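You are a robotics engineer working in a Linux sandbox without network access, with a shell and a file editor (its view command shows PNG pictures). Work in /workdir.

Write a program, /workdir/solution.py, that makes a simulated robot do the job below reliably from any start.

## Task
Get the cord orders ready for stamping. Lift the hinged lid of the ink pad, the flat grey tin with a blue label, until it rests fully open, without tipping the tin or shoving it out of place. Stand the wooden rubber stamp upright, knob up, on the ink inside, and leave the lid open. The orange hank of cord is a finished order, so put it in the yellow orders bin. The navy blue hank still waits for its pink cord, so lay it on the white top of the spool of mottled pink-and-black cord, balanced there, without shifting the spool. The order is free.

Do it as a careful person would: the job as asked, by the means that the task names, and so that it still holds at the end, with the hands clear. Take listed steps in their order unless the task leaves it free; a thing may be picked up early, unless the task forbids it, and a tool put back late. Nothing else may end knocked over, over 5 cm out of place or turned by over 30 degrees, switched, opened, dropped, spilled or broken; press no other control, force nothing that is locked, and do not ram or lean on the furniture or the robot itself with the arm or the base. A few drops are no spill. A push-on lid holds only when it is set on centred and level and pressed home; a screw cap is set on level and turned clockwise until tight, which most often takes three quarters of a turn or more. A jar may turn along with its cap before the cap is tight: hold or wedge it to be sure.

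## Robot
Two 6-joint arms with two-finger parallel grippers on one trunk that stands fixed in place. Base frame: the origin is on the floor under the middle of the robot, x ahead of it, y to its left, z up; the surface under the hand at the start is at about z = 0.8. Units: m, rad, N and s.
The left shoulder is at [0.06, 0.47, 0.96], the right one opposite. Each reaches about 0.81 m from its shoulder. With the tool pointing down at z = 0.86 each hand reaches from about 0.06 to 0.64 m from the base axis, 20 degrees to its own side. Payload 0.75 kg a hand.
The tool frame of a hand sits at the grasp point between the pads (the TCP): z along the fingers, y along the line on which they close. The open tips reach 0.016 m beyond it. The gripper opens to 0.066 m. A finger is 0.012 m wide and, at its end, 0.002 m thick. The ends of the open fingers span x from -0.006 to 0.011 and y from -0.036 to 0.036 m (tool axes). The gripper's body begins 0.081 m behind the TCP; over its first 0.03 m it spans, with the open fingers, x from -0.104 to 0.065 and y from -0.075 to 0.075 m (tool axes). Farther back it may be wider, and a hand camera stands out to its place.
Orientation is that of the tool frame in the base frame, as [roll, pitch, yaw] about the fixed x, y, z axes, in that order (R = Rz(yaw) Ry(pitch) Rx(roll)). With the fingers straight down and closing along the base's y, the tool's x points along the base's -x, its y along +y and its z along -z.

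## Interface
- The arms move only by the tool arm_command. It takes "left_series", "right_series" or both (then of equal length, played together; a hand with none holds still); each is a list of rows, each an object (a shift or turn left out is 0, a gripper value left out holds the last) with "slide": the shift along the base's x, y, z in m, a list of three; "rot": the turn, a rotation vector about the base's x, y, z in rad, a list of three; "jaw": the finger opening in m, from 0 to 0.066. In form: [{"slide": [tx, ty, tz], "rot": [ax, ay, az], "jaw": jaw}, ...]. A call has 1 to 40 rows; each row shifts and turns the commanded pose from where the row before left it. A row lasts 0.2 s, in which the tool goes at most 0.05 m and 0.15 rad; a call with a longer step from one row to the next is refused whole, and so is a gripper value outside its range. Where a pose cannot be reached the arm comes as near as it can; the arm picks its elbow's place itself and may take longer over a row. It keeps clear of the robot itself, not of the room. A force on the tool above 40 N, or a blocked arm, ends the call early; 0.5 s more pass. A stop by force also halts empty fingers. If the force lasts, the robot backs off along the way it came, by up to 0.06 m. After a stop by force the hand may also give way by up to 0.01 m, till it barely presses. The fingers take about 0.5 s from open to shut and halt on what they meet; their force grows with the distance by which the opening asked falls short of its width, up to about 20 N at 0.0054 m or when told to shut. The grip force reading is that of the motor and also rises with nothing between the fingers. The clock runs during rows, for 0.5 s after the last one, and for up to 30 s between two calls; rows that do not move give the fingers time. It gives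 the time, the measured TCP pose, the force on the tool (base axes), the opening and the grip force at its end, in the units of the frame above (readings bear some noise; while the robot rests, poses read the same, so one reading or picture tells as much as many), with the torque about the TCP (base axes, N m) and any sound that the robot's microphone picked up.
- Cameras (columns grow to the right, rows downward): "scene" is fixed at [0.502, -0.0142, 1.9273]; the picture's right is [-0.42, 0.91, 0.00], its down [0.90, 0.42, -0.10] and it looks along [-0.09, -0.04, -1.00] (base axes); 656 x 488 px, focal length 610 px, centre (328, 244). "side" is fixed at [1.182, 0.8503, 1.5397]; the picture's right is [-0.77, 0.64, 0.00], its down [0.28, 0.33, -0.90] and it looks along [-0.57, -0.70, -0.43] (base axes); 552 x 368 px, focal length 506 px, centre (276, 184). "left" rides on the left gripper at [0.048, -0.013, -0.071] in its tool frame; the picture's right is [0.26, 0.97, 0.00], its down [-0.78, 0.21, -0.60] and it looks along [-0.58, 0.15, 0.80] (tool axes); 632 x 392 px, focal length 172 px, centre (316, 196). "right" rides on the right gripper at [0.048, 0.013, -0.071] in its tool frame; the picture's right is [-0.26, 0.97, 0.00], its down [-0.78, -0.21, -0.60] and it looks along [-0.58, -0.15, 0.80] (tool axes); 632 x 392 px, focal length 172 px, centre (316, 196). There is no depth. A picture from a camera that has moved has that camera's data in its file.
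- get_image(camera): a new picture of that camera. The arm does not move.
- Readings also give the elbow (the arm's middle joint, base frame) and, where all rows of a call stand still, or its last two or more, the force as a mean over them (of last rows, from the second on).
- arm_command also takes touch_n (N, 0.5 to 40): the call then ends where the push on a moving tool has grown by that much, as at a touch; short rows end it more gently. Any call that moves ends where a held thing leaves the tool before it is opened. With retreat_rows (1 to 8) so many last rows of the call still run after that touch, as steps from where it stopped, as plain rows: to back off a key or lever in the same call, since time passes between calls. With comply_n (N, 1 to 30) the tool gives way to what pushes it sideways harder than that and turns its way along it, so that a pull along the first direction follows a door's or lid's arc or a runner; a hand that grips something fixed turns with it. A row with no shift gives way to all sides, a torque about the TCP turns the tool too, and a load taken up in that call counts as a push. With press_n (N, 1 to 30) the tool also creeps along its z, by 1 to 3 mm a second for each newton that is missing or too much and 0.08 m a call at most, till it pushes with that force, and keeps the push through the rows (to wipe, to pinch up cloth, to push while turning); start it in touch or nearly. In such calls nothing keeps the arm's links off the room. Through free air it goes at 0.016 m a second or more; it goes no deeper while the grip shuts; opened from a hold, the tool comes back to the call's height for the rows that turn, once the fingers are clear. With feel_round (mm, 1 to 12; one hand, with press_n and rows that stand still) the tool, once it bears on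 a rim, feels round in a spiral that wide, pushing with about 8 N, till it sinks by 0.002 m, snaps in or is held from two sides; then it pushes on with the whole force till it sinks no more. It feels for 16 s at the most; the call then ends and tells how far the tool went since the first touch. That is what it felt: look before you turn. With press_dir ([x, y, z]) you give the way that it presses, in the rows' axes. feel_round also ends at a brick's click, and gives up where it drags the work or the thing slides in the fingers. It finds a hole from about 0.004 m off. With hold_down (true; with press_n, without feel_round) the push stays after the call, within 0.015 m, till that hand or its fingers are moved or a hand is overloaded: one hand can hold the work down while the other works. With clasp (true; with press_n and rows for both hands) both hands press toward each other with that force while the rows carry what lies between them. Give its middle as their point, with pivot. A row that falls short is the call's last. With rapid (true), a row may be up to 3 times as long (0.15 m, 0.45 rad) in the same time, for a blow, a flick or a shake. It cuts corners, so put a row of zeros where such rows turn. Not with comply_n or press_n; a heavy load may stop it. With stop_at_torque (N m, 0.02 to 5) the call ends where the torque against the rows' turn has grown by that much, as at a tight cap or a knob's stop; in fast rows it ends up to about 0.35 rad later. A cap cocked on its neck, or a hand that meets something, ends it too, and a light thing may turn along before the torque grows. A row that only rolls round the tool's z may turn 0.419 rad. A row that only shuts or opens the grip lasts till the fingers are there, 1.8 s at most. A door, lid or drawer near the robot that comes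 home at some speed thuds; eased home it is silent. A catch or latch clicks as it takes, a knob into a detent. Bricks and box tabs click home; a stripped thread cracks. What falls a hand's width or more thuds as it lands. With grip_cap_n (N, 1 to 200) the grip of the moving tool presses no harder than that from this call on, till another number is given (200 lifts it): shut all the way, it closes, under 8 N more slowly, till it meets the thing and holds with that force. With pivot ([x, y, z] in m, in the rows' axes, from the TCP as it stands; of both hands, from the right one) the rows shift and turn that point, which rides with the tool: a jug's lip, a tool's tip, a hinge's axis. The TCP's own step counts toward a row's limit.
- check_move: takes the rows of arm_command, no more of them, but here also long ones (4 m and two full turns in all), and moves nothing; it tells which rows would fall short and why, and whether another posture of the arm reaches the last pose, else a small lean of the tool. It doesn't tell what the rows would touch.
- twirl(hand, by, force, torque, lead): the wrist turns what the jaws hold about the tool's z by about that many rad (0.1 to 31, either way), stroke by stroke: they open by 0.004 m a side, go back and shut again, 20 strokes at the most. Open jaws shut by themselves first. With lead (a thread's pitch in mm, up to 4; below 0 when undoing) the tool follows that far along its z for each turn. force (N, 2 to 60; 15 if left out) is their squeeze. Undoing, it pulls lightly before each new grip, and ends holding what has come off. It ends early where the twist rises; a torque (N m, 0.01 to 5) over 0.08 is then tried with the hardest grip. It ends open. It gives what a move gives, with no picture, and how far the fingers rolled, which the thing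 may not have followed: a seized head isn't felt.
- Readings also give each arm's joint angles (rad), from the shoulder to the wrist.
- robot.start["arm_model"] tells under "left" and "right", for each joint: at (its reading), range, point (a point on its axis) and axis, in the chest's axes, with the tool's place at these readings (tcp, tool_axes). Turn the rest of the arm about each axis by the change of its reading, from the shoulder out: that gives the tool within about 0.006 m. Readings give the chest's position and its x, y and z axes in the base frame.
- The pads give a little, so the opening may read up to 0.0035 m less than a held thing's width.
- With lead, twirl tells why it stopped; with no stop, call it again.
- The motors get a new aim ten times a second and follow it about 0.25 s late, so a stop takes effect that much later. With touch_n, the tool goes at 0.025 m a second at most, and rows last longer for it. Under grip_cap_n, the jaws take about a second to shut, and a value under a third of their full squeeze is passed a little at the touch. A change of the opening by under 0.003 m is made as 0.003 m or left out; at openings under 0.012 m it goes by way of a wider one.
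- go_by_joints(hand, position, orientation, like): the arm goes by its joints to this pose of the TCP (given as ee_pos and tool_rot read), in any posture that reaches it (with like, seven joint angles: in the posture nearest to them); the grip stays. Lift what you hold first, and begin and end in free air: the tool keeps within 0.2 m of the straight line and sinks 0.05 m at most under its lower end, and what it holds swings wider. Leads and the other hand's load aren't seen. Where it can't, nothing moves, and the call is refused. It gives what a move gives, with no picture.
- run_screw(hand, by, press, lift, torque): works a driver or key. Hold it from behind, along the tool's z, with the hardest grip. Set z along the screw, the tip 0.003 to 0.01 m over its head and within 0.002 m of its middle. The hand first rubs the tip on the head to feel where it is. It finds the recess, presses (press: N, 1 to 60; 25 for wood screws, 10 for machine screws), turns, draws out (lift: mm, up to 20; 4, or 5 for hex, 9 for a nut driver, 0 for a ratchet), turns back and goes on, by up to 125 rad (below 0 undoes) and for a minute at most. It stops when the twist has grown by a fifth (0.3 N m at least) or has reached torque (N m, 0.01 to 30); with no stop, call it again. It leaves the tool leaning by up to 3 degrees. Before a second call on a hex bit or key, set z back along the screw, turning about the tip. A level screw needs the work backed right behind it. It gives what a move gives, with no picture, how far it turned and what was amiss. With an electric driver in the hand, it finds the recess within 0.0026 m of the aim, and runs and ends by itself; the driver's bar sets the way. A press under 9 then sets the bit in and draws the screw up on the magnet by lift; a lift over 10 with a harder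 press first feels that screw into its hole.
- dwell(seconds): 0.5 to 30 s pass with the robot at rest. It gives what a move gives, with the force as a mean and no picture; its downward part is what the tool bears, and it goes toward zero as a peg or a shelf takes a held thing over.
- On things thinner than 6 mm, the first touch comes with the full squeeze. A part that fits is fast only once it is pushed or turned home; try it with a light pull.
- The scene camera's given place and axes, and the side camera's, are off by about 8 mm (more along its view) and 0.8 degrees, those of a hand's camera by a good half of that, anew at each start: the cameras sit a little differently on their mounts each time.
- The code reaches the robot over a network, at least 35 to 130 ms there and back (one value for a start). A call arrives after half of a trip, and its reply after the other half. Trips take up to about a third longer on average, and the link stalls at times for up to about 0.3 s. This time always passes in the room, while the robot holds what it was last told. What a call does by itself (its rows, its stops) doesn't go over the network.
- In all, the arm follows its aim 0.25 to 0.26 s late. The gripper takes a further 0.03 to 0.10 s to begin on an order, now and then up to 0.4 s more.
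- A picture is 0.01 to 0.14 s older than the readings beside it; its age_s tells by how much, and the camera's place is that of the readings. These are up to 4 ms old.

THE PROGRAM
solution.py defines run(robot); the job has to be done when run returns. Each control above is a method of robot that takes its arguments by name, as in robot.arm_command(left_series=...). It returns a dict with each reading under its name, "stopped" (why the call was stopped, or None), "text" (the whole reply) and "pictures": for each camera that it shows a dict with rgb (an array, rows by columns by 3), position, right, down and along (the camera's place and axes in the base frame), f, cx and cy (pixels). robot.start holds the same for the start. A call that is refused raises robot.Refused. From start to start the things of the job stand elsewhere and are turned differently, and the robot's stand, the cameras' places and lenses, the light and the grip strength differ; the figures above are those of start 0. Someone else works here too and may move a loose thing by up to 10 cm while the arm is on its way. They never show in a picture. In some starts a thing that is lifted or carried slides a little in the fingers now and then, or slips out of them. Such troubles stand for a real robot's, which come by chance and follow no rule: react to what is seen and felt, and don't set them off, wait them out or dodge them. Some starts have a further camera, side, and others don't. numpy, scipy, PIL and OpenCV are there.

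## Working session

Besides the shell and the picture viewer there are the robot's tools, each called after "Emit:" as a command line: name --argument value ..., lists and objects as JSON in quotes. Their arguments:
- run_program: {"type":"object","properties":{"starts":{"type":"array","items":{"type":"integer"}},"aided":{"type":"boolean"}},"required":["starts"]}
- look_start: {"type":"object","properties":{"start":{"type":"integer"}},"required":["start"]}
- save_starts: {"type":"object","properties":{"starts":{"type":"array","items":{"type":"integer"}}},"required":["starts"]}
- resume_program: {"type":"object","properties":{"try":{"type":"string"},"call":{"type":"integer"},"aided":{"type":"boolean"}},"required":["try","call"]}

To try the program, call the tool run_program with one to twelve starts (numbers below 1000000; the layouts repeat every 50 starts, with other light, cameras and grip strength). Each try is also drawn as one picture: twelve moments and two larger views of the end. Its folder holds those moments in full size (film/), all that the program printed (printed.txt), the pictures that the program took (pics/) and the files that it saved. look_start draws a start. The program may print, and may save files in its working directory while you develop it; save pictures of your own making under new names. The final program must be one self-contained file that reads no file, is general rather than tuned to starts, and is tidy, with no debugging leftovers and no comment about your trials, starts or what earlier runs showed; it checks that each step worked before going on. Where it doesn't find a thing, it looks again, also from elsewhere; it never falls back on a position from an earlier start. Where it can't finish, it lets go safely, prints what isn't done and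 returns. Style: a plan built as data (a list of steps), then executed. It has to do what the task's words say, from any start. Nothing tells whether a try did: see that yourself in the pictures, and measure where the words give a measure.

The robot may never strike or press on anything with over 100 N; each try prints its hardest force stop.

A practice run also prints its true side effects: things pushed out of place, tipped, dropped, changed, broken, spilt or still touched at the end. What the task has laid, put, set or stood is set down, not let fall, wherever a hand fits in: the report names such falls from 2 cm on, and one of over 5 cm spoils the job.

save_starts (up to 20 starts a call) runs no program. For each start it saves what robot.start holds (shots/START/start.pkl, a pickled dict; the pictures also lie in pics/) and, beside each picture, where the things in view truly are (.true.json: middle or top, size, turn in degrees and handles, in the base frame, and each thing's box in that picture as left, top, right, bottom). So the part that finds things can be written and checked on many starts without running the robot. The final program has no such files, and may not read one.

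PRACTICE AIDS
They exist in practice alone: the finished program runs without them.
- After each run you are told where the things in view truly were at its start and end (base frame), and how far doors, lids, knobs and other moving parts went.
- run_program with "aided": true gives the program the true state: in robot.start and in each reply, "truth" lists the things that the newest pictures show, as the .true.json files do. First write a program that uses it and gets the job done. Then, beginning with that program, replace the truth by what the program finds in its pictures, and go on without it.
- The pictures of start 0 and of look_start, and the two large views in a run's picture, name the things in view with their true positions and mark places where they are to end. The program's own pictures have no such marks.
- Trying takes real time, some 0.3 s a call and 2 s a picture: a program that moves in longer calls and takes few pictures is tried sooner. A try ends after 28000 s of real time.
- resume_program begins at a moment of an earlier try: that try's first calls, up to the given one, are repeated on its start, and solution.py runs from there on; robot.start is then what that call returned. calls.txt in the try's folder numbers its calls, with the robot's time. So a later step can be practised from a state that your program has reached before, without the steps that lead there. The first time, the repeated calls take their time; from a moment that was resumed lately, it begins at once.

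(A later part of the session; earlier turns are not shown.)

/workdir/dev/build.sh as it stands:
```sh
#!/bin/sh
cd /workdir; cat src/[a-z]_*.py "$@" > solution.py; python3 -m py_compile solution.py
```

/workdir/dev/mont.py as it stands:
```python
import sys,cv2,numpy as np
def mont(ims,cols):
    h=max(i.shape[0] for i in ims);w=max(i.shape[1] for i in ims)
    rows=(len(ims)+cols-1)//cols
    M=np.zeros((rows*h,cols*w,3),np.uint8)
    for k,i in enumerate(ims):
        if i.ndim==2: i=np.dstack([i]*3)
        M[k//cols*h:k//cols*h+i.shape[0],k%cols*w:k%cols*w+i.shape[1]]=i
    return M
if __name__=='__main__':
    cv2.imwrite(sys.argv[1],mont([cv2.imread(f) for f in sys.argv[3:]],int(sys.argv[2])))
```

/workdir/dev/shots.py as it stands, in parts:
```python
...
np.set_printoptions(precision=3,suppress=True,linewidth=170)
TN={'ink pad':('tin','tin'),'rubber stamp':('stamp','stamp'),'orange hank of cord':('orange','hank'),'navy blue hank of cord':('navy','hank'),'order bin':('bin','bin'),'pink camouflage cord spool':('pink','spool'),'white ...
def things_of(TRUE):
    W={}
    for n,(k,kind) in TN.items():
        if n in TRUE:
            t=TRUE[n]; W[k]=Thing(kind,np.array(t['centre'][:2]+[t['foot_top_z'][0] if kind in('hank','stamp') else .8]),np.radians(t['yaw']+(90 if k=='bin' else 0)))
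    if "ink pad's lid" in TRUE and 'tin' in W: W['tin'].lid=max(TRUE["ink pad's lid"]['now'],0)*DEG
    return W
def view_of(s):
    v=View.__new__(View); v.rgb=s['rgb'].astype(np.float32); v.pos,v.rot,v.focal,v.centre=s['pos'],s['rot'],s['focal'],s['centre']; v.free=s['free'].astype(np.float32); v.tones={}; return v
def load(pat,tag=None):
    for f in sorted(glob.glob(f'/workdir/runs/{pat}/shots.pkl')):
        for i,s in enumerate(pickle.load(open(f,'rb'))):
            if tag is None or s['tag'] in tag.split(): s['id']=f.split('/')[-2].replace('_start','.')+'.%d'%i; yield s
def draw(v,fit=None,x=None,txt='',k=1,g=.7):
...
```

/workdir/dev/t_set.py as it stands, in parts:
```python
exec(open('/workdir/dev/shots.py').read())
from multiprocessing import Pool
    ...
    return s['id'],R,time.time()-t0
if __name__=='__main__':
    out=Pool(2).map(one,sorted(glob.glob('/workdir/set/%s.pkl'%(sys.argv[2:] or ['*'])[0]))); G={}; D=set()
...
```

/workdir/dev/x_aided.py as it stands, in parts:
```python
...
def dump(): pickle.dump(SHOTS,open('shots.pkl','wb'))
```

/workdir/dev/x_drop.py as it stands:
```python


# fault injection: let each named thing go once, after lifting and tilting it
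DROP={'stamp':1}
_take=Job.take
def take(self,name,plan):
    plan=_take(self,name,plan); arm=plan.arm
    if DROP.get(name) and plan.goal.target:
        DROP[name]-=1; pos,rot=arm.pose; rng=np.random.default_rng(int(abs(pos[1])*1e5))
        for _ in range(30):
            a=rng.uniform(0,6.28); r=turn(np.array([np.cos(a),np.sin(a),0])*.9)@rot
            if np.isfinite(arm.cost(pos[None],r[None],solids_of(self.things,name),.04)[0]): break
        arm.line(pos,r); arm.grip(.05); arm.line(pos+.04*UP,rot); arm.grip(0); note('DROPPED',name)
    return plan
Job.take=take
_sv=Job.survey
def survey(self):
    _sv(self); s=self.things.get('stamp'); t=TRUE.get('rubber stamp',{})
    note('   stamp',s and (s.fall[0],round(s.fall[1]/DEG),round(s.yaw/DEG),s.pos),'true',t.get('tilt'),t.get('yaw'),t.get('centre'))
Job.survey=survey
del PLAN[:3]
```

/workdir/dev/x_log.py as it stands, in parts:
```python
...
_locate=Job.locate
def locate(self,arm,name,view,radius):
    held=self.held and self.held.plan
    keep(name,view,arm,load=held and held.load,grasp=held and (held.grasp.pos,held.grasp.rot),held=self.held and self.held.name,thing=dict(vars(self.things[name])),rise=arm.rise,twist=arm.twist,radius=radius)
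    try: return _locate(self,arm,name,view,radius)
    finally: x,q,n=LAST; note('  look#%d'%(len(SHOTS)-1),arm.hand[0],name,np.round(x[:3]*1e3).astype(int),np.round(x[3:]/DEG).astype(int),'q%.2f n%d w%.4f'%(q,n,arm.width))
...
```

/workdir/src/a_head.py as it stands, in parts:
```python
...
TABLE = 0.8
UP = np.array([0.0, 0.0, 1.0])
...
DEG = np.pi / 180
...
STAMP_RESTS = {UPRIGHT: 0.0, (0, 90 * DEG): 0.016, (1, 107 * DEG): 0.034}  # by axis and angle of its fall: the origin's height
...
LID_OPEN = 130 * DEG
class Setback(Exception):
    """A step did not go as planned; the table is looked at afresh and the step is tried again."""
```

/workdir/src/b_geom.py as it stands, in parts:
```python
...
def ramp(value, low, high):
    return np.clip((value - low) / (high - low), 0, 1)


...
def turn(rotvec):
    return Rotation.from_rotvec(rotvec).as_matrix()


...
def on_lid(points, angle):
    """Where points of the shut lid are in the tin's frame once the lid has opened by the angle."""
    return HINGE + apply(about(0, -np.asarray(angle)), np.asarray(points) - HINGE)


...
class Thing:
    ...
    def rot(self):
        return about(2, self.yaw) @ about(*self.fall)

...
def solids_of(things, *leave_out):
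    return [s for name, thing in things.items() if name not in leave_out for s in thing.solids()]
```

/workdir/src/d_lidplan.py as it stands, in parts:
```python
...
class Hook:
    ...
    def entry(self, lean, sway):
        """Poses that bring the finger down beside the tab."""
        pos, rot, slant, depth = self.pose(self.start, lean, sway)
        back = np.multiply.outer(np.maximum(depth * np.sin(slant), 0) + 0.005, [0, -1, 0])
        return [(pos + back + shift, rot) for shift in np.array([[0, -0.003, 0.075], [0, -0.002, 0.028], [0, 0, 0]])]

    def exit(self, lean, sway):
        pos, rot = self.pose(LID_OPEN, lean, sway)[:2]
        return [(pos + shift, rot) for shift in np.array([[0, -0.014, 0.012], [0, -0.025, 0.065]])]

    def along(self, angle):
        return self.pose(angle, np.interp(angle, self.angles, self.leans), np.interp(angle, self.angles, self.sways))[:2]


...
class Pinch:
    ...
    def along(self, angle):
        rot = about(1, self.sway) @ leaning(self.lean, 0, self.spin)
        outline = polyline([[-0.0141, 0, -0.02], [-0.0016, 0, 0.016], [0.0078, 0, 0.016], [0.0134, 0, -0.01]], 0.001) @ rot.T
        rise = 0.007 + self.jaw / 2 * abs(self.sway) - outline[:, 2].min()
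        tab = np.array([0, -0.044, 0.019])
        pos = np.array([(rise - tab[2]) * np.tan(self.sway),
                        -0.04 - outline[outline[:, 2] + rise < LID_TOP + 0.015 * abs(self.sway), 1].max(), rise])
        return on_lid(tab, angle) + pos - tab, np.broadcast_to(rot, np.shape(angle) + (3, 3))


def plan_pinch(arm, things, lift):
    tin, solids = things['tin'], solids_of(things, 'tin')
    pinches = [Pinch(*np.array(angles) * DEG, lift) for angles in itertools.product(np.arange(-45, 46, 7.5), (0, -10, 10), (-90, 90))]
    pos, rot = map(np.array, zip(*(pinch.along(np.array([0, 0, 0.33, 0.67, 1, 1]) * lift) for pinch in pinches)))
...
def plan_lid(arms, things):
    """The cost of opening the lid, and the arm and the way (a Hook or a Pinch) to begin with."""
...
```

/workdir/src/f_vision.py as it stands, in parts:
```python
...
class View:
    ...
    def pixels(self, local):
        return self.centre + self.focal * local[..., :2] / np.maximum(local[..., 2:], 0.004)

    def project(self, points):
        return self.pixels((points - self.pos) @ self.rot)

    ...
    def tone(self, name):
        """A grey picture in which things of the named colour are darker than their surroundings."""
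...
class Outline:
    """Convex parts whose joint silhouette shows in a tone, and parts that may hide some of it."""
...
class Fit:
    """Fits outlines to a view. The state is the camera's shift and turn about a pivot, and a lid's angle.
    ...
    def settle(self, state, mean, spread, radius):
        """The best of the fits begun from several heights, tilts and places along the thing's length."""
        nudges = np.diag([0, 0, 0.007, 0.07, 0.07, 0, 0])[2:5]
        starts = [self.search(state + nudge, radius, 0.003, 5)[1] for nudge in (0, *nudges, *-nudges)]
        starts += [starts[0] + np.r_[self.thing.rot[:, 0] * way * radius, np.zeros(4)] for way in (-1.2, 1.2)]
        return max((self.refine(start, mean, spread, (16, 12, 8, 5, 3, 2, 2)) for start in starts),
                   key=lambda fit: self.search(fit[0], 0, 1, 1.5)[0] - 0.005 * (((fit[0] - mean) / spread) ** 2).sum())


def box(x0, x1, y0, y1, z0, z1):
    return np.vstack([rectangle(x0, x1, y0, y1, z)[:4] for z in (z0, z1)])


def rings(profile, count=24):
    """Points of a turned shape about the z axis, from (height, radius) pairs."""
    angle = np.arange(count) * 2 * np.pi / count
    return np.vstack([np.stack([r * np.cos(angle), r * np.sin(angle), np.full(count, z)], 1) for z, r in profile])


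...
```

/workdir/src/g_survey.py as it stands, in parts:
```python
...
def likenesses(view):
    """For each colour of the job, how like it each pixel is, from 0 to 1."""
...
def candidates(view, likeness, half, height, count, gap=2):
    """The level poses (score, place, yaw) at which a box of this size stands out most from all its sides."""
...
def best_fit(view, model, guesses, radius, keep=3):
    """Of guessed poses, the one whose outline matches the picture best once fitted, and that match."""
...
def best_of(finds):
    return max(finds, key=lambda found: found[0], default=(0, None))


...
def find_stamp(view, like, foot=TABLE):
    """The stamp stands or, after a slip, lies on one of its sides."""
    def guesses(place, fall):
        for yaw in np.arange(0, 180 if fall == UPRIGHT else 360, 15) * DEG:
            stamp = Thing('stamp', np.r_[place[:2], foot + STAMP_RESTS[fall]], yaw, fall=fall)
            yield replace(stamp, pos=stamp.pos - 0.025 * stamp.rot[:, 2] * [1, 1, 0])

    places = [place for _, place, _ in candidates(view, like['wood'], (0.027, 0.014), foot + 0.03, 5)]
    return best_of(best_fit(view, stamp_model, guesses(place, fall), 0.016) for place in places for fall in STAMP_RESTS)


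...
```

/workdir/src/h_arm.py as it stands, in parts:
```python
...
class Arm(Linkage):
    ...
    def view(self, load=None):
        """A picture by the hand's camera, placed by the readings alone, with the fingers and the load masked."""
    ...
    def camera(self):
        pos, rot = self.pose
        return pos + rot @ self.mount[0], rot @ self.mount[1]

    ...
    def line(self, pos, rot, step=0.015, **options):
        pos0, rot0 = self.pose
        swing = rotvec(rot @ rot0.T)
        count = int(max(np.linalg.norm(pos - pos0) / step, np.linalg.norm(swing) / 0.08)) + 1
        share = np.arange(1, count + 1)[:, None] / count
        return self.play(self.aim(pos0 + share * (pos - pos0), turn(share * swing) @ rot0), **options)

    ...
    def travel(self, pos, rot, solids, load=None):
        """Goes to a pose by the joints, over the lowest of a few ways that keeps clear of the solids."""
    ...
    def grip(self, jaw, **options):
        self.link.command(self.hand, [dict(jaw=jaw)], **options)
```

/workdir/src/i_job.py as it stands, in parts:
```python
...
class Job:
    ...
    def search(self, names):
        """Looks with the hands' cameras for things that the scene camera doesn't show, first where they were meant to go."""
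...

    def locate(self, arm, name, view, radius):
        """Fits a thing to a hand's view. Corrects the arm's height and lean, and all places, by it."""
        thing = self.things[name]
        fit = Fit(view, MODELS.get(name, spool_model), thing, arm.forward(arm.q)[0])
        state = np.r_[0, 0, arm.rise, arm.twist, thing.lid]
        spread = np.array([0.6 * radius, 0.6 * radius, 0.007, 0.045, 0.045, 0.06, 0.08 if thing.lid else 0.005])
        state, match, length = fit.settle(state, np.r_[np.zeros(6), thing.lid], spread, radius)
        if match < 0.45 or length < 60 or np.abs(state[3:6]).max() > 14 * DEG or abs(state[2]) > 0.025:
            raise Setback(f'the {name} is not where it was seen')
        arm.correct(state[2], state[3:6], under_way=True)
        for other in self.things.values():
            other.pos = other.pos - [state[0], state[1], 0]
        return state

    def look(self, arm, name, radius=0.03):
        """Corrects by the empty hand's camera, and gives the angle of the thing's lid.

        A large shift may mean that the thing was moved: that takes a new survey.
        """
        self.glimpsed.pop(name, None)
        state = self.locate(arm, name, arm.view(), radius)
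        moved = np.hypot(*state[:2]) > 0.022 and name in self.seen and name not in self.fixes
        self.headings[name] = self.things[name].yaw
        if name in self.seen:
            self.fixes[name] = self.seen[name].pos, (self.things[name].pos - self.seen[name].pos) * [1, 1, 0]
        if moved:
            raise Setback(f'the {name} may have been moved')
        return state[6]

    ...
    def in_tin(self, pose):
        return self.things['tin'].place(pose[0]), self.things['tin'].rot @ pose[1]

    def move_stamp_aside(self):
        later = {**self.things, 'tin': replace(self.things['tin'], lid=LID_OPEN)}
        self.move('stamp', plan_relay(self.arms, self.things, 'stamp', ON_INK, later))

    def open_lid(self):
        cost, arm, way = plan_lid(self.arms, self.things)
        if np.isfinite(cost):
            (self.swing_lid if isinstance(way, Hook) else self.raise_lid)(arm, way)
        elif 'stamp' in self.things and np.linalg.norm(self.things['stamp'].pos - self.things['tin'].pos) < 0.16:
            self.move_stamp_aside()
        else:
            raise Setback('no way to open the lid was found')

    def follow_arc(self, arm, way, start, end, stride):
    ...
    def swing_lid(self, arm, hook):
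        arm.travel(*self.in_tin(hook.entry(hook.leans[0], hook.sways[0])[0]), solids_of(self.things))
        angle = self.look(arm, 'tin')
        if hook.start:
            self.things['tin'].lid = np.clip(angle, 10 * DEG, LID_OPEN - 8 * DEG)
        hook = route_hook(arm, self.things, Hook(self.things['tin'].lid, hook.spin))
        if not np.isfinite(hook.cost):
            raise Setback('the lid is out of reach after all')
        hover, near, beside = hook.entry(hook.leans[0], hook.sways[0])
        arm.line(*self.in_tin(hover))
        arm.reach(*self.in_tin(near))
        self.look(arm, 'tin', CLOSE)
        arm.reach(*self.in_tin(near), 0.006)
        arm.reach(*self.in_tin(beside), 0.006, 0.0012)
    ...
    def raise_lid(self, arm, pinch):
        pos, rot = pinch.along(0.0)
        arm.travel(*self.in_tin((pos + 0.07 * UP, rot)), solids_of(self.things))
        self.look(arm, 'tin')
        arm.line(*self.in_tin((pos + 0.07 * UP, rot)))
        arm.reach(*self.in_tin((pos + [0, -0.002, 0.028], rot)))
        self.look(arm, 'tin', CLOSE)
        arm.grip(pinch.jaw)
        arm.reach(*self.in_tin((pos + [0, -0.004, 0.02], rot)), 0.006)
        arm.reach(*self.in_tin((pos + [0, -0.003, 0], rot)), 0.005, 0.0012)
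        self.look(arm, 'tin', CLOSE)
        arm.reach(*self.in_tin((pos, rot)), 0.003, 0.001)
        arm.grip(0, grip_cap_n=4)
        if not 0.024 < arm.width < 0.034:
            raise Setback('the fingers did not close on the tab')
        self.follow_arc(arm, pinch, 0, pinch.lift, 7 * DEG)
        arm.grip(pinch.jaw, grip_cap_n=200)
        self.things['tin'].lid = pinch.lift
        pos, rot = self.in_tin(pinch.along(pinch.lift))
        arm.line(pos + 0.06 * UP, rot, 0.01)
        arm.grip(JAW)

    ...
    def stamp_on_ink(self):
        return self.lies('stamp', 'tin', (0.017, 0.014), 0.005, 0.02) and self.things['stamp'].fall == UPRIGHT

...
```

View /tmp/a.png

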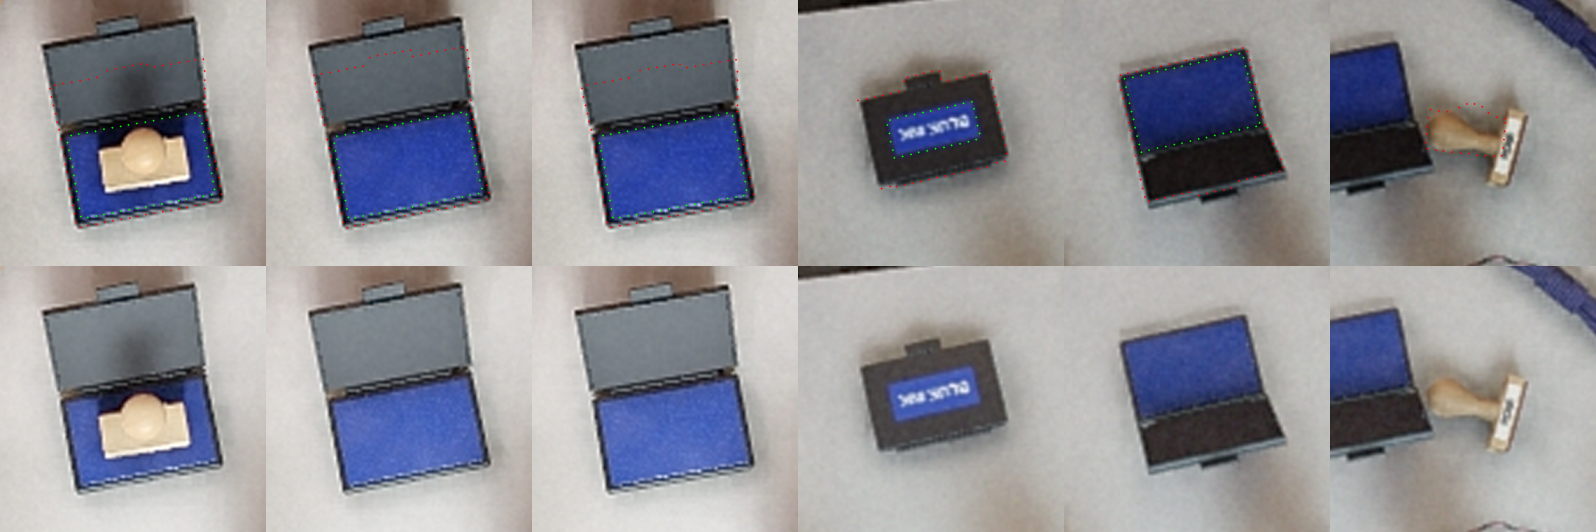

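```bash
cd /workdir; export OMP_NUM_THREADS=1 OPENBLAS_NUM_THREADS=1; cat > dev/v1.py <<'E'
exec(open('/workdir/dev/shots.py').read())
S={s['id']:s for p in ('018_start12',) for s in load(p)}
s=S['018.12.17']; v=view_of(s); L=likenesses(v); W=things_of(s['true']); print(s['true']['rubber stamp'])
C=candidates(v,L['wood'],(0.027,0.014),.83,5); print(C); ims=[]
place=C[0][1]
for fall in STAMP_RESTS:
    G=[]
    for yaw in np.arange(0,360,15)*DEG:
        st=Thing('stamp',np.r_[place[:2],TABLE+STAMP_RESTS[fall]],yaw,fall=fall); G.append(replace(st,pos=st.pos-0.025*st.rot[:,2]*[1,1,0]))
    m,t=best_fit(v,stamp_model,G,.03); print(m,t); u=(v.project(t.pos)*4).astype(int)
    ims.append(draw(v,Fit(v,stamp_model,t,t.pos,2),np.zeros(7),g=1,k=4)[u[1]-150:u[1]+150,u[0]-200:u[0]+100])
for im in (L['wood']*255,np.clip(v.tone('wood')*2+200,0,255)): ims.append(cv2.resize(im.astype(np.uint8),None,fx=4,fy=4)[u[1]-150:u[1]+150,u[0]-200:u[0]+100])
a=mont(ims,5); b=mont([draw(view_of(S['018.12.%d'%i])) for i in (18,19)],2)
cv2.imwrite('/tmp/a.png',mont([a,b],1))
E
python3 dev/v1.py
```

```text
{'name': 'rubber stamp', 'centre': [0.389, 0.089, 0.816], 'size': [0.062, 0.032, 0.078], 'yaw': 156.0, 'tilt': 89, 'foot_top_z': [0.799, 0.832]}
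[(np.float32(0.72375906), array([0.407, 0.062, 0.83 ]), np.float64(1.1780972450961724)), (np.float32(0.5305007), array([0.7  , 0.239, 0.83 ]), np.float64(2.748893571891069)), (np.float32(0.47828394), array([ 0.679, -0.034,  0.83 ]), np.float64(2.4870941840919194)), (np.float32(0.45368025), array([ 0.511, -0.16 ,  0.83 ]), np.float64(0.6544984694978736)), (np.float32(0.43617323), array([0.542, 0.19 , 0.83 ]), np.float64(0.2617993877991494))]
0.5842006206512451 Thing(kind='stamp', pos=array([0.408, 0.066, 0.8  ]), yaw=np.float64(1.3181148832439873), lid=0.0, fall=(0, 0.0))
0.5556063652038574 Thing(kind='stamp', pos=array([0.429, 0.105, 0.816]), yaw=np.float64(5.88188959459237), lid=0.0, fall=(0, 1.5707963267948966))
0.5233230590820312 Thing(kind='stamp', pos=array([0.416, 0.108, 0.834]), yaw=np.float64(4.546081501181193), lid=0.0, fall=(1, 1.8675022996339325))
```

View /tmp/a.png

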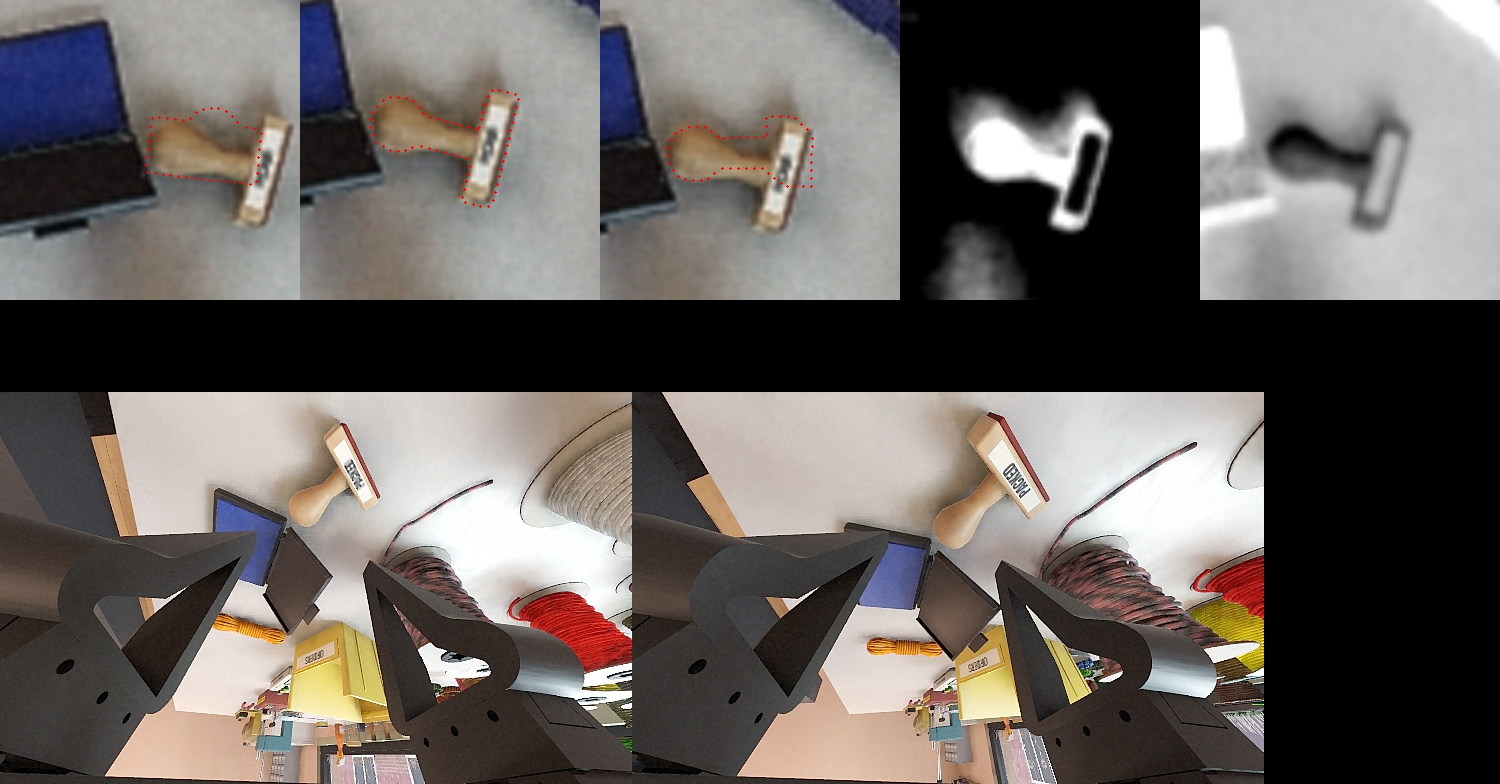

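```bash
cd /workdir; export OMP_NUM_THREADS=1 OPENBLAS_NUM_THREADS=1; python3 - <<'E'
import sys; sys.path.insert(0,'dev'); from ed import sub
sub('f',"outer, inner = uv + width * normals, uv - width * normals","outer, inner = uv + width * normals, uv - max(width - 0.7, width / 2) * normals")
sub('g',"""        \"\"\"A lid that has swung past upright explains more of the picture than the base alone does.\"\"\"
        return found[0] * (1 + 0.25 * ramp(found[1][6], 85 * DEG, 100 * DEG))
""","""        \"\"\"The farther a lid has swung past upright, the more of the picture it explains.\"\"\"
        angle = found[1][6]
        return found[0] * (1 + 0.35 * ramp(angle, 75 * DEG, LID_OPEN) + 0.02 * (angle < SHUT))
""")
sub('g',"fit.search(state, 0, 1, 1.3)","fit.search(state, 0, 1, 1.5)")
sub('g',"state[6] > 12 * DEG","state[6] > SHUT")
sub('a',"LID_OPEN = 130 * DEG","LID_OPEN, SHUT = 130 * DEG, 12 * DEG  # a lid below SHUT counts as shut")
E
cat > dev/v1.py <<'E'
exec(open('/workdir/dev/shots.py').read())
import os
for s in load('018*','scene'):
    if s['id'] in('018.23.21','018.23.26','018.23.43','018.12.2','018.12.12','018.23.47','018.23.4'): pickle.dump({k:s[k] for k in('id','rgb','pos','rot','focal','centre','free','true')},open('/workdir/set/%s.pkl'%s['id'],'wb'))
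E
python3 dev/v1.py; time python3 dev/t_set.py tin
```

```text
008.26.16 tin 0.52 [ 2. -0. -0.  0.]
012.12.18 tin 0.83 [ 30.  -0. 130.  -7.]
012.2.46 tin 0.8 [  7.  -0. 125.  10.]
tin 276 [0.52 0.78 0.87]
1.8216489510259766
real	4m35.613s
user	8m44.388s
sys	0m14.069s
```

```bash
cd /workdir; export OMP_NUM_THREADS=1 OPENBLAS_NUM_THREADS=1; python3 - <<'E'
import sys; sys.path.insert(0,'dev'); from ed import sub
sub('f',"""    knob = rings([(0.048, 0.009), (0.056, 0.0154), (0.064, 0.0157), (0.072, 0.013), (0.0775, 0.004)], 16)
    return [Outline('wood', [box(-0.0313, 0.0313, -0.0152, 0.0152, 0, 0.015), rings([(0.015, 0.0088), (0.048, 0.0088)], 12), knob])]
""","""    neck = rings([(0.015, 0.0095), (0.03, 0.007), (0.04, 0.0078)], 12)
    knob = rings([(0.04, 0.0078), (0.056, 0.0148), (0.064, 0.0157), (0.072, 0.013), (0.0775, 0.004)], 16)
    return [Outline('wood', [box(-0.0313, 0.0313, -0.0152, 0.0152, 0, 0.015), neck, knob])]
""")
E
cat > dev/v1.py <<'E'
exec(open('/workdir/dev/shots.py').read())
S={s['id']:s for p in ('018_start12',) for s in load(p)}
ims=[]
for i in (18,19,14):
    s=S['018.12.%d'%i]; v=view_of(s); th=Thing('stamp',np.array([.403,.121,.816]),-.40,fall=(0,90*DEG)) if i!=14 else Thing(**s['thing'])
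    fit=Fit(v,stamp_model,th,s['tool'][0]); x,q,n=fit.settle(np.zeros(7),np.zeros(7),np.array([.018,.018,.007,.045,.045,.06,.005]),.03); print(x,q,n)
    eye,ax=fit.camera(x); u=(v.pixels((np.array([0,0,.035])-eye)@ax)*3).astype(int)
    ims.append(np.pad(draw(v,fit,x,k=3),((230,230),(230,230),(0,0)))[u[1]:u[1]+460,u[0]:u[0]+460])
cv2.imwrite('/tmp/a.png',mont(ims,3))
E
python3 dev/v1.py
```

```text
[ 0.003 -0.008  0.002  0.021  0.013 -0.013  0.   ] 0.6333333333333333 360
[-0.004 -0.014  0.004  0.088 -0.035 -0.021  0.   ] 0.6696428571428571 448
[ 0.001  0.     0.002  0.022 -0.05  -0.058  0.   ] 1.0 220
```

View /tmp/a.png

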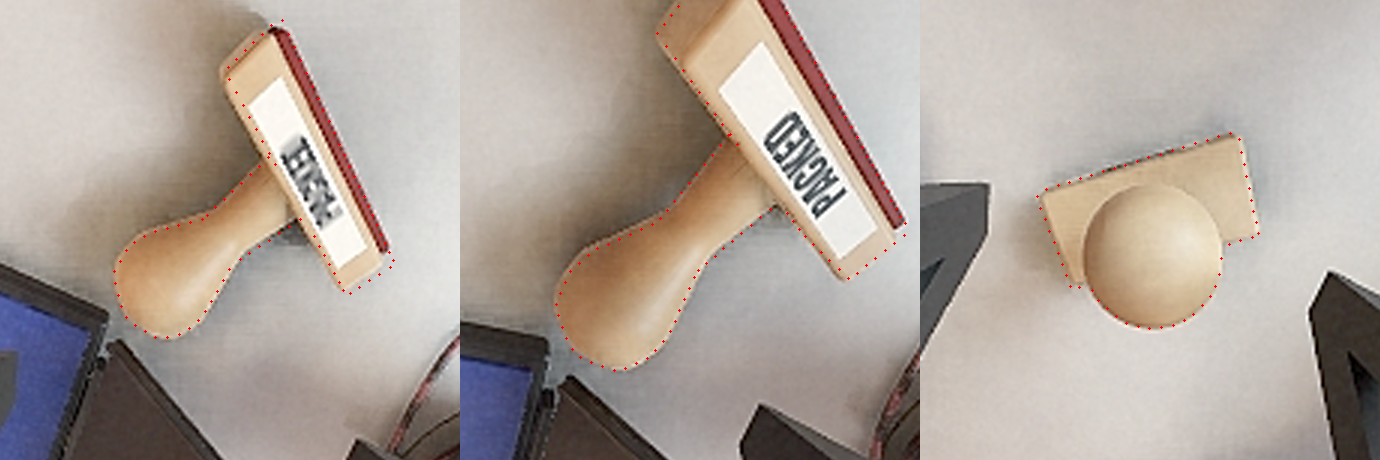

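```bash
cd /workdir; export OMP_NUM_THREADS=1 OPENBLAS_NUM_THREADS=1; python3 - <<'E'
import sys; sys.path.insert(0,'dev'); from ed import sub
sub('f',"""    neck = rings([(0.015, 0.0095), (0.03, 0.007), (0.04, 0.0078)], 12)
    knob = rings([(0.04, 0.0078), (0.056, 0.0148), (0.064, 0.0157), (0.072, 0.013), (0.0775, 0.004)], 16)
    return [Outline('wood', [box(-0.0313, 0.0313, -0.0152, 0.0152, 0, 0.015), neck, knob])]
""","""    neck = rings([(0.016, 0.0092), (0.037, 0.0068)], 12)
    knob = rings([(0.037, 0.0068), (0.056, 0.0149), (0.064, 0.0158), (0.071, 0.0138), (0.0765, 0.007)], 16)
    return [Outline('wood', [box(-0.031, 0.031, -0.0152, 0.0152, 0.0005, 0.016), neck, knob])]
""")
E
cat > dev/t_lie.py <<'E'
exec(open('/workdir/dev/shots.py').read())
from multiprocessing import Pool
cv2.setNumThreads(1)
def one(s):
    if isinstance(s,str): s=pickle.load(open(s,'rb'))
    v=view_of(s); L=likenesses(v); W=things_of(s['true']); R={}
    for _,place,_ in candidates(v,L['wood'],(0.027,0.014),.83,5):
        near=np.linalg.norm(place[:2]-W['stamp'].pos[:2])<.075
        for k,fall in enumerate(STAMP_RESTS):
            G=[]
            for yaw in np.arange(0,360 if k else 180,15)*DEG:
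                st=Thing('stamp',np.r_[place[:2],TABLE+STAMP_RESTS[fall]],yaw,fall=fall); G.append(replace(st,pos=st.pos-0.03*st.rot[:,2]*[1,1,0]))
            m,t=best_fit(v,stamp_model,G,.02); R[near,k]=max(R.get((near,k),0),m)
    return s['id'],s['true']['rubber stamp'].get('tilt',0),np.array([R.get((n,k),0) for n in(1,0) for k in range(3)])
if __name__=='__main__':
    items=sorted(glob.glob('/workdir/set/s.*.pkl')) if sys.argv[1]=='set' else [s for s in load(sys.argv[1],'scene') if s['true'].get('rubber stamp',{}).get('tilt',0)>20][::int(sys.argv[2])]
    out=Pool(2).map(one,items)
    if sys.argv[1]=='set':
        a=np.array([o[2] for o in out]); print(np.percentile(a,[0,10,50,90,100],axis=0)); print(np.percentile(a[:,1:]/a[:,:1],[50,90,100],axis=0))
    else: [print(*o) for o in out]
E
python3 dev/t_lie.py set; python3 dev/t_lie.py 018_start12 3
```

```text
[[0.509 0.2   0.269 0.235 0.2   0.218]
 [0.636 0.238 0.295 0.277 0.225 0.249]
 [0.696 0.283 0.364 0.336 0.284 0.315]
 [0.745 0.325 0.439 0.412 0.401 0.392]
 [0.781 0.445 0.511 0.475 0.521 0.7  ]]
[[0.411 0.527 0.479 0.407 0.456]
 [0.477 0.608 0.609 0.604 0.584]
 [0.625 0.749 0.708 0.784 1.007]]
018.12.17 89 [0.533 0.63  0.495 0.388 0.259 0.312]
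018.12.25 89 [0.532 0.625 0.528 0.405 0.268 0.323]
```

```bash
cd /workdir; export OMP_NUM_THREADS=1 OPENBLAS_NUM_THREADS=1; python3 - <<'E'
import sys; sys.path.insert(0,'dev'); from ed import sub
sub('g',"""    \"\"\"The stamp stands or, after a slip, lies on one of its sides.\"\"\"""","""    \"\"\"The stamp stands or, after a slip, lies on a side, where its white label takes something off the match.\"\"\"""")
sub('g',"stamp.pos - 0.025 * stamp.rot","stamp.pos - 0.03 * stamp.rot")
sub('g',"""    places = [place for _, place, _ in candidates(view, like['wood'], (0.027, 0.014), foot + 0.03, 5)]
    return best_of(best_fit(view, stamp_model, guesses(place, fall), 0.016) for place in places for fall in STAMP_RESTS)
""","""    finds = []
    for colour, place, _ in candidates(view, like['wood'], (0.027, 0.014), foot + 0.03, 5):
        for fall, allowance in zip(STAMP_RESTS, (1, 1.12, 1)):
            match, stamp = best_fit(view, stamp_model, guesses(place, fall), 0.02)
            finds.append((0.7 * allowance * match + 0.3 * colour, stamp))
    return best_of(finds)
""")
# the lid's angle by the hand's camera
sub('f',"""        \"\"\"The best of the fits begun from several heights, tilts and places along the thing's length.\"\"\"
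        nudges = np.diag([0, 0, 0.007, 0.07, 0.07, 0, 0])[2:5]
""","""        \"\"\"The best of the fits begun from several heights, tilts, lid angles and places along the thing's length.\"\"\"
        nudges = np.diag([0, 0, 0.007, 0.07, 0.07, 0, 0.4])[[2, 3, 4, 6] if spread[6] > 0.1 else [2, 3, 4]]
""")
sub('i',"""    def locate(self, arm, name, view, radius):""","""    def locate(self, arm, name, view, radius, lid_doubt=None):""")
sub('i',"0.08 if thing.lid else 0.005])","lid_doubt or (0.08 if thing.lid else 0.005)])")
sub('i',"def look(self, arm, name, radius=0.03):","def look(self, arm, name, radius=0.03, lid_doubt=None):")
sub('i',"state = self.locate(arm, name, arm.view(), radius)","state = self.locate(arm, name, arm.view(), radius, lid_doubt)")
sub('i',"""        cost, arm, way = plan_lid(self.arms, self.things)
        if np.isfinite(cost):
            (self.swing_lid if isinstance(way, Hook) else self.raise_lid)(arm, way)
        elif 'stamp' in self.things and np.linalg.norm(self.things['stamp'].pos - self.things['tin'].pos) < 0.16:
            self.move_stamp_aside()
        else:
            raise Setback('no way to open the lid was found')
""","""        \"\"\"Plans for the lid's angle as the scene camera read it, and again if the hand's camera reads another.\"\"\"
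        tin = self.things['tin']
        for _ in range(3):
            cost, arm, way = plan_lid(self.arms, self.things)
            if not np.isfinite(cost):
                break
            arm.travel(*self.in_tin(way.hover()), solids_of(self.things))
            angle = self.look(arm, 'tin', lid_doubt=0.3)
            planned, tin.lid = tin.lid, angle if angle > SHUT else 0.0
            self.lid_seen_open = tin.lid > LID_OPEN - 5 * DEG
            if self.lid_seen_open:
                return
            if abs(tin.lid - planned) < 8 * DEG:
                return (self.swing_lid if isinstance(way, Hook) else self.raise_lid)(arm, way)
        if 'stamp' not in self.things or np.linalg.norm(self.things['stamp'].pos - tin.pos) > 0.16:
            raise Setback('no way to open the lid was found')
        self.move_stamp_aside()
""")
sub('i',"""        arm.travel(*self.in_tin(hook.entry(hook.leans[0], hook.sways[0])[0]), solids_of(self.things))
        angle = self.look(arm, 'tin')
        if hook.start:
            self.things['tin'].lid = np.clip(angle, 10 * DEG, LID_OPEN - 8 * DEG)
""","")
sub('i',"""        arm.travel(*self.in_tin((pos + 0.07 * UP, rot)), solids_of(self.things))
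        self.look(arm, 'tin')
        arm.line(*self.in_tin((pos + 0.07 * UP, rot)))
""","""        arm.line(*self.in_tin(pinch.hover()))
""")
sub('d',"""    def exit(self, lean, sway):""","""    def hover(self):
        return self.entry(self.leans[0], self.sways[0])[0]

    def exit(self, lean, sway):""")
sub('d',"""        return on_lid(tab, angle) + pos - tab, np.broadcast_to(rot, np.shape(angle) + (3, 3))
""","""        return on_lid(tab, angle) + pos - tab, np.broadcast_to(rot, np.shape(angle) + (3, 3))

    def hover(self):
        pos, rot = self.along(0.0)
        return pos + 0.07 * UP, rot
""")
sub('dev/x_log.py',"def locate(self,arm,name,view,radius):","def locate(self,arm,name,view,radius,doubt=None):")
sub('dev/x_log.py',"_locate(self,arm,name,view,radius)","_locate(self,arm,name,view,radius,doubt)")
E
cat dev/t_look.py; cat dev/t_swing.py
```

```text
exec(open('/workdir/dev/shots.py').read())
rng=np.random.default_rng(0)
def old(fit,state,mean,spread,radius):
    return fit.refine(fit.search(state,radius,0.003,5)[1],mean,spread,(16,12,8,5,3,2,2))
def multi(fit,state,mean,spread,radius):
    starts=sorted((fit.search(state+np.r_[0,0,dz,0,0,dy,0],radius,0.003,5) for dz in(0,-.008,.008) for dy in (0,)),key=lambda f:-f[0])
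    res=[fit.refine(s,mean,spread,r) for _,s in starts[:2] for r in ((16,12,8,5,3,2,2),(8,5,3,2,2))]
    return max(res,key=lambda f:fit.search(f[0],0,1,1.5)[0]-.004*(((f[0]-mean)/spread)**2).sum())
def lengthwise(fit,state,mean,spread,radius):
    first=fit.search(state,radius,0.003,5)[1]
    res=[fit.refine(first+np.r_[fit.thing.rot[:,0]*d,0,0,0,0],mean,spread,(16,12,8,5,3,2,2)) for d in (0,-.6*radius,.6*radius)]
    res.append(fit.refine(state,mean,spread,(24,16,12,8,5,3,2,2)))
    return max(res,key=lambda f:fit.search(f[0],0,1,1.5)[0]-.004*(((f[0]-mean)/spread)**2).sum())
def wide(fit,state,mean,spread,radius):
    first=fit.search(state,radius,0.003,9)[1]
    res=[fit.refine(first+np.r_[fit.thing.rot[:,0]*d,0,0,0,0],mean,spread,(20,14,10,8,5,3,2,2)) for d in (0,-.6*radius,.6*radius)]
    res.append(fit.refine(fit.search(state,radius,0.003,5)[1],mean,spread,(12,8,5,3,2,2)))
    return max(res,key=lambda f:fit.search(f[0],0,1,1.5)[0]-.004*(((f[0]-mean)/spread)**2).sum())
def five(fit,state,mean,spread,radius):
    first=fit.search(state,radius,0.003,5)[1]
    res=[fit.refine(first+np.r_[fit.thing.rot[:,0]*d*radius,0,0,0,0],mean,spread,(16,12,8,5,3,2,2)) for d in (0,-.6,.6,-1.2,1.2)]
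    return max(res,key=lambda f:fit.search(f[0],0,1,1.5)[0]-.004*(((f[0]-mean)/spread)**2).sum())
def tilts(fit,state,mean,spread,radius):
    nudges=np.vstack([np.zeros(7),np.diag([0,0,.007,.07,.07,0,0])[2:5],-np.diag([0,0,.007,.07,.07,0,0])[2:5]])
    res=[fit.refine(fit.search(state+d,radius,0.003,5)[1],mean,spread,(16,12,8,5,3,2,2)) for d in nudges]
    return max(res,key=lambda f:fit.search(f[0],0,1,1.5)[0]-.004*(((f[0]-mean)/spread)**2).sum())
pat=sys.argv[1]; tags=sys.argv[2]; methods=[globals()[m] for m in sys.argv[3].split()]
tot={m:[0,0,0] for m in methods}
for s in load(pat,tags):
    if 'thing' not in s: continue
    v=view_of(s); th=Thing(**s['thing']); name=s['tag']
    def go(m,th,rise,twist):
        fit=Fit(v,MODELS.get(name,spool_model),th,s['tool'][0]); r=s['radius']
        spread=np.array([.6*r,.6*r,.007,.045,.045,.06,.04 if th.lid else .005])
        x,q,n=m(fit,np.r_[0,0,rise,twist,th.lid],np.r_[np.zeros(6),th.lid],spread,r)
        return np.r_[th.pos[:2]-x[:2],x[2]],x,q,fit.search(x,0,1,1.5)[0]
    R={m:[] for m in methods}
    P=[(np.zeros(3),0,s['rise'],s['twist'])]+[(np.r_[rng.uniform(-.012,.012,2),0],rng.normal()*.02,s['rise']+rng.normal()*.004,s['twist']+rng.normal(size=3)*.03) for _ in range(5)]
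    for m in methods:
        t0=time.time()
        for dp,dy,ri,tw in P: R[m].append(go(m,replace(th,pos=th.pos+dp,yaw=th.yaw+dy),ri,tw))
        tot[m][2]+=time.time()-t0
    best=max((r for m in methods for r in R[m]),key=lambda r:r[3])
    o='%s %s h%.0f best'%(s['id'],name,(s['tool'][0][2]-.8)*1e3)+str(np.round(best[1][:3]*1e3))+str(np.round(best[1][3:6]/DEG))+' q%.2f c%.2f'%best[2:]
    bad=0
    for m in methods:
        e=np.array([np.linalg.norm(r[0]-best[0])*1e3 for r in R[m]]); tot[m][0]+=(e>5).sum(); tot[m][1]+=len(e); o+=' %s%s'%(m.__name__[0],np.round(e).astype(int)); bad+=(e>5).sum()
    if bad or len(sys.argv)>4: print(o)
for m in methods: print(m.__name__,tot[m])
exec(open('/workdir/dev/shots.py').read())
for run in sys.argv[1:]:
    S=list(load(run)); last=None
    for s in S:
        if s['tag']=='tin': last=np.array(s['true']['ink pad']['centre'])
        if s['tag']!='swing' or not any(abs(s['angle']/DEG-a)<4 for a in(22,26,89,111)): continue
        v=view_of(s); th=Thing(**s['thing']); th.lid=s['angle']; r=.016
        fit=Fit(v,tin_model,th,s['tool'][0]); spread=np.array([.6*r,.6*r,.007,.045,.045,.06,.08])
        x,q,n=fit.settle(np.r_[0,0,s['rise'],s['twist'],th.lid],np.r_[np.zeros(6),th.lid],spread,r)
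        true=np.array(s['true']['ink pad']['centre'])-last
        print(s['id'],'a%.0f lid %.0f/%.0f'%(s['angle']/DEG,x[6]/DEG,s['true']["ink pad's lid"]['now']),'shift',np.round(-x[:3]@th.rot*1e3)[:2],'true',np.round(true@th.rot*1e3)[:2],'drise %.0f'%((x[2]-s['rise'])*1e3),'dtw',np.round((x[3:6]-s['twist'])/DEG),'q%.2f n%d'%(q,n))
```

```bash
cd /workdir; export OMP_NUM_THREADS=1 OPENBLAS_NUM_THREADS=1; python3 - <<'E'
import sys; sys.path.insert(0,'dev'); from ed import sub
sub('i',"""            self.lid_seen_open = tin.lid > LID_OPEN - 5 * DEG
            if self.lid_seen_open:
                return
            if abs(tin.lid - planned) < 8 * DEG:
                return (self.swing_lid if isinstance(way, Hook) else self.raise_lid)(arm, way)
""","""            if tin.lid > LID_OPEN - 5 * DEG:
                self.open_from = min(self.open_from, self.seen.get('tin', tin).lid - 5 * DEG)
                return
            if abs(tin.lid - planned) < 8 * DEG:
                (self.swing_lid if isinstance(way, Hook) else self.raise_lid)(arm, way)
                return
""")
sub('i',"        self.swings += 1\n","        self.open_from -= 5 * DEG\n")
sub('i',"        self.swings = 0     # how often the lid has been taken through its whole arc\n","        self.open_from = LID_OPEN - 3 * DEG  # the least reading of the lid by the scene camera that counts as open\n")
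sub('i',"""        \"\"\"A glint on the lid's rim can take some degrees off the reading, so more is allowed once that has been tested.\"\"\"
        tested = self.swings > 1 or self.stamp_on_ink()
        return 'tin' in self.things and self.things['tin'].lid > LID_OPEN - (14 if tested else 8) * DEG
""","""        \"\"\"A glint on the lid's rim can take degrees off the reading, so each push to its stop lowers the bar a little.\"\"\"
        return 'tin' in self.things and self.things['tin'].lid > self.open_from - 6 * DEG * self.stamp_on_ink()
""")
E
cat > dev/t_handlid.py <<'E'
exec(open('/workdir/dev/shots.py').read())
from multiprocessing import Pool
cv2.setNumThreads(1)
def one(s):
    v=view_of(s); true=s['true']["ink pad's lid"]['now']; o=[]
    for a in ([0,22] if true<45 else [true,true-25]):
        th=Thing(**s['thing']); th.lid=a*DEG; r=.03
        x,q,n=Fit(v,tin_model,th,s['tool'][0]).settle(np.r_[0,0,s['rise'],s['twist'],th.lid],np.r_[np.zeros(6),th.lid],np.array([.6*r,.6*r,.007,.045,.045,.06,.3]),r)
        o+=[x[6]/DEG-true,q]
    return s['id'],true,np.array(o)
if __name__=='__main__':
    S=[s for s in load('01[2-8]*','tin') if s['true'] and s['radius']>.02 and not s.get('held')]
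    out=Pool(2).map(one,S)
    for i,t,o in out:
        if np.abs(o[::2]).max()>5 or t>45: print(i,t,o.round(2))
    print(len(out),np.std([o[2][0] for o in out if o[1]<5]))
E
time python3 dev/t_handlid.py
```

```text
012.7.15 -0.0 [4.34 0.76 5.08 0.78]
012.7.18 -0.0 [5.72 0.84 6.42 0.84]
013.15.17 35.5 [-57.2    0.68 -56.66   0.66]
013.15.19 35.5 [-57.04   0.68 -56.69   0.69]
013.15.21 35.5 [-55.5    0.73 -55.44   0.72]
013.15.23 35.5 [-13.28   0.53 -56.1    0.68]
013.15.25 35.5 [-12.81   0.55 -56.62   0.71]
013.15.27 35.5 [-55.76   0.73 -55.09   0.72]
013.16.3 -0.0 [-7.55  0.89 -4.7   0.82]
014.10.17 102.6 [3.27 0.83 3.21 0.83]
014.16.3 -0.0 [-7.58  0.9   3.21  0.8 ]
016.16.3 -0.0 [-7.96  0.91 -7.86  0.91]
017.23.45 130.0 [1.85 0.86 1.83 0.86]
017.23.48 130.0 [1.81 0.84 1.79 0.84]
017.23.51 130.0 [ 1.95  0.86 -5.29  0.88]
018.12.3 -0.0 [5.22 0.92 5.62 0.93]
018.23.5 40.2 [5.84 0.92 5.95 0.92]
018.23.27 130.0 [ 1.78  0.88 -6.37  0.85]
018.23.44 130.0 [-6.15  0.86 -6.17  0.84]
60 3.196991555448281
real	0m26.759s
user	0m47.417s
sys	0m0.978s
```

```bash
cd /workdir; python3 - <<'E'
import sys; sys.path.insert(0,'dev'); from ed import sub
sub('dev/x_drop.py',"a=rng.uniform(0,6.28); r=turn(np.array([np.cos(a),np.sin(a),0])*.9)@rot","a=self.things[name].yaw+rng.integers(2)*np.pi+rng.normal()*.2; r=turn(np.array([np.cos(a),np.sin(a),0])*1.0)@rot")
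sub('dev/x_drop.py',"arm.line(pos,r); arm.grip(.05);","arm.line(pos-.02*UP,r); arm.grip(.05);")
E
sh dev/build.sh dev/x_log.py dev/x_drop.py
```

```text
(no output)
```

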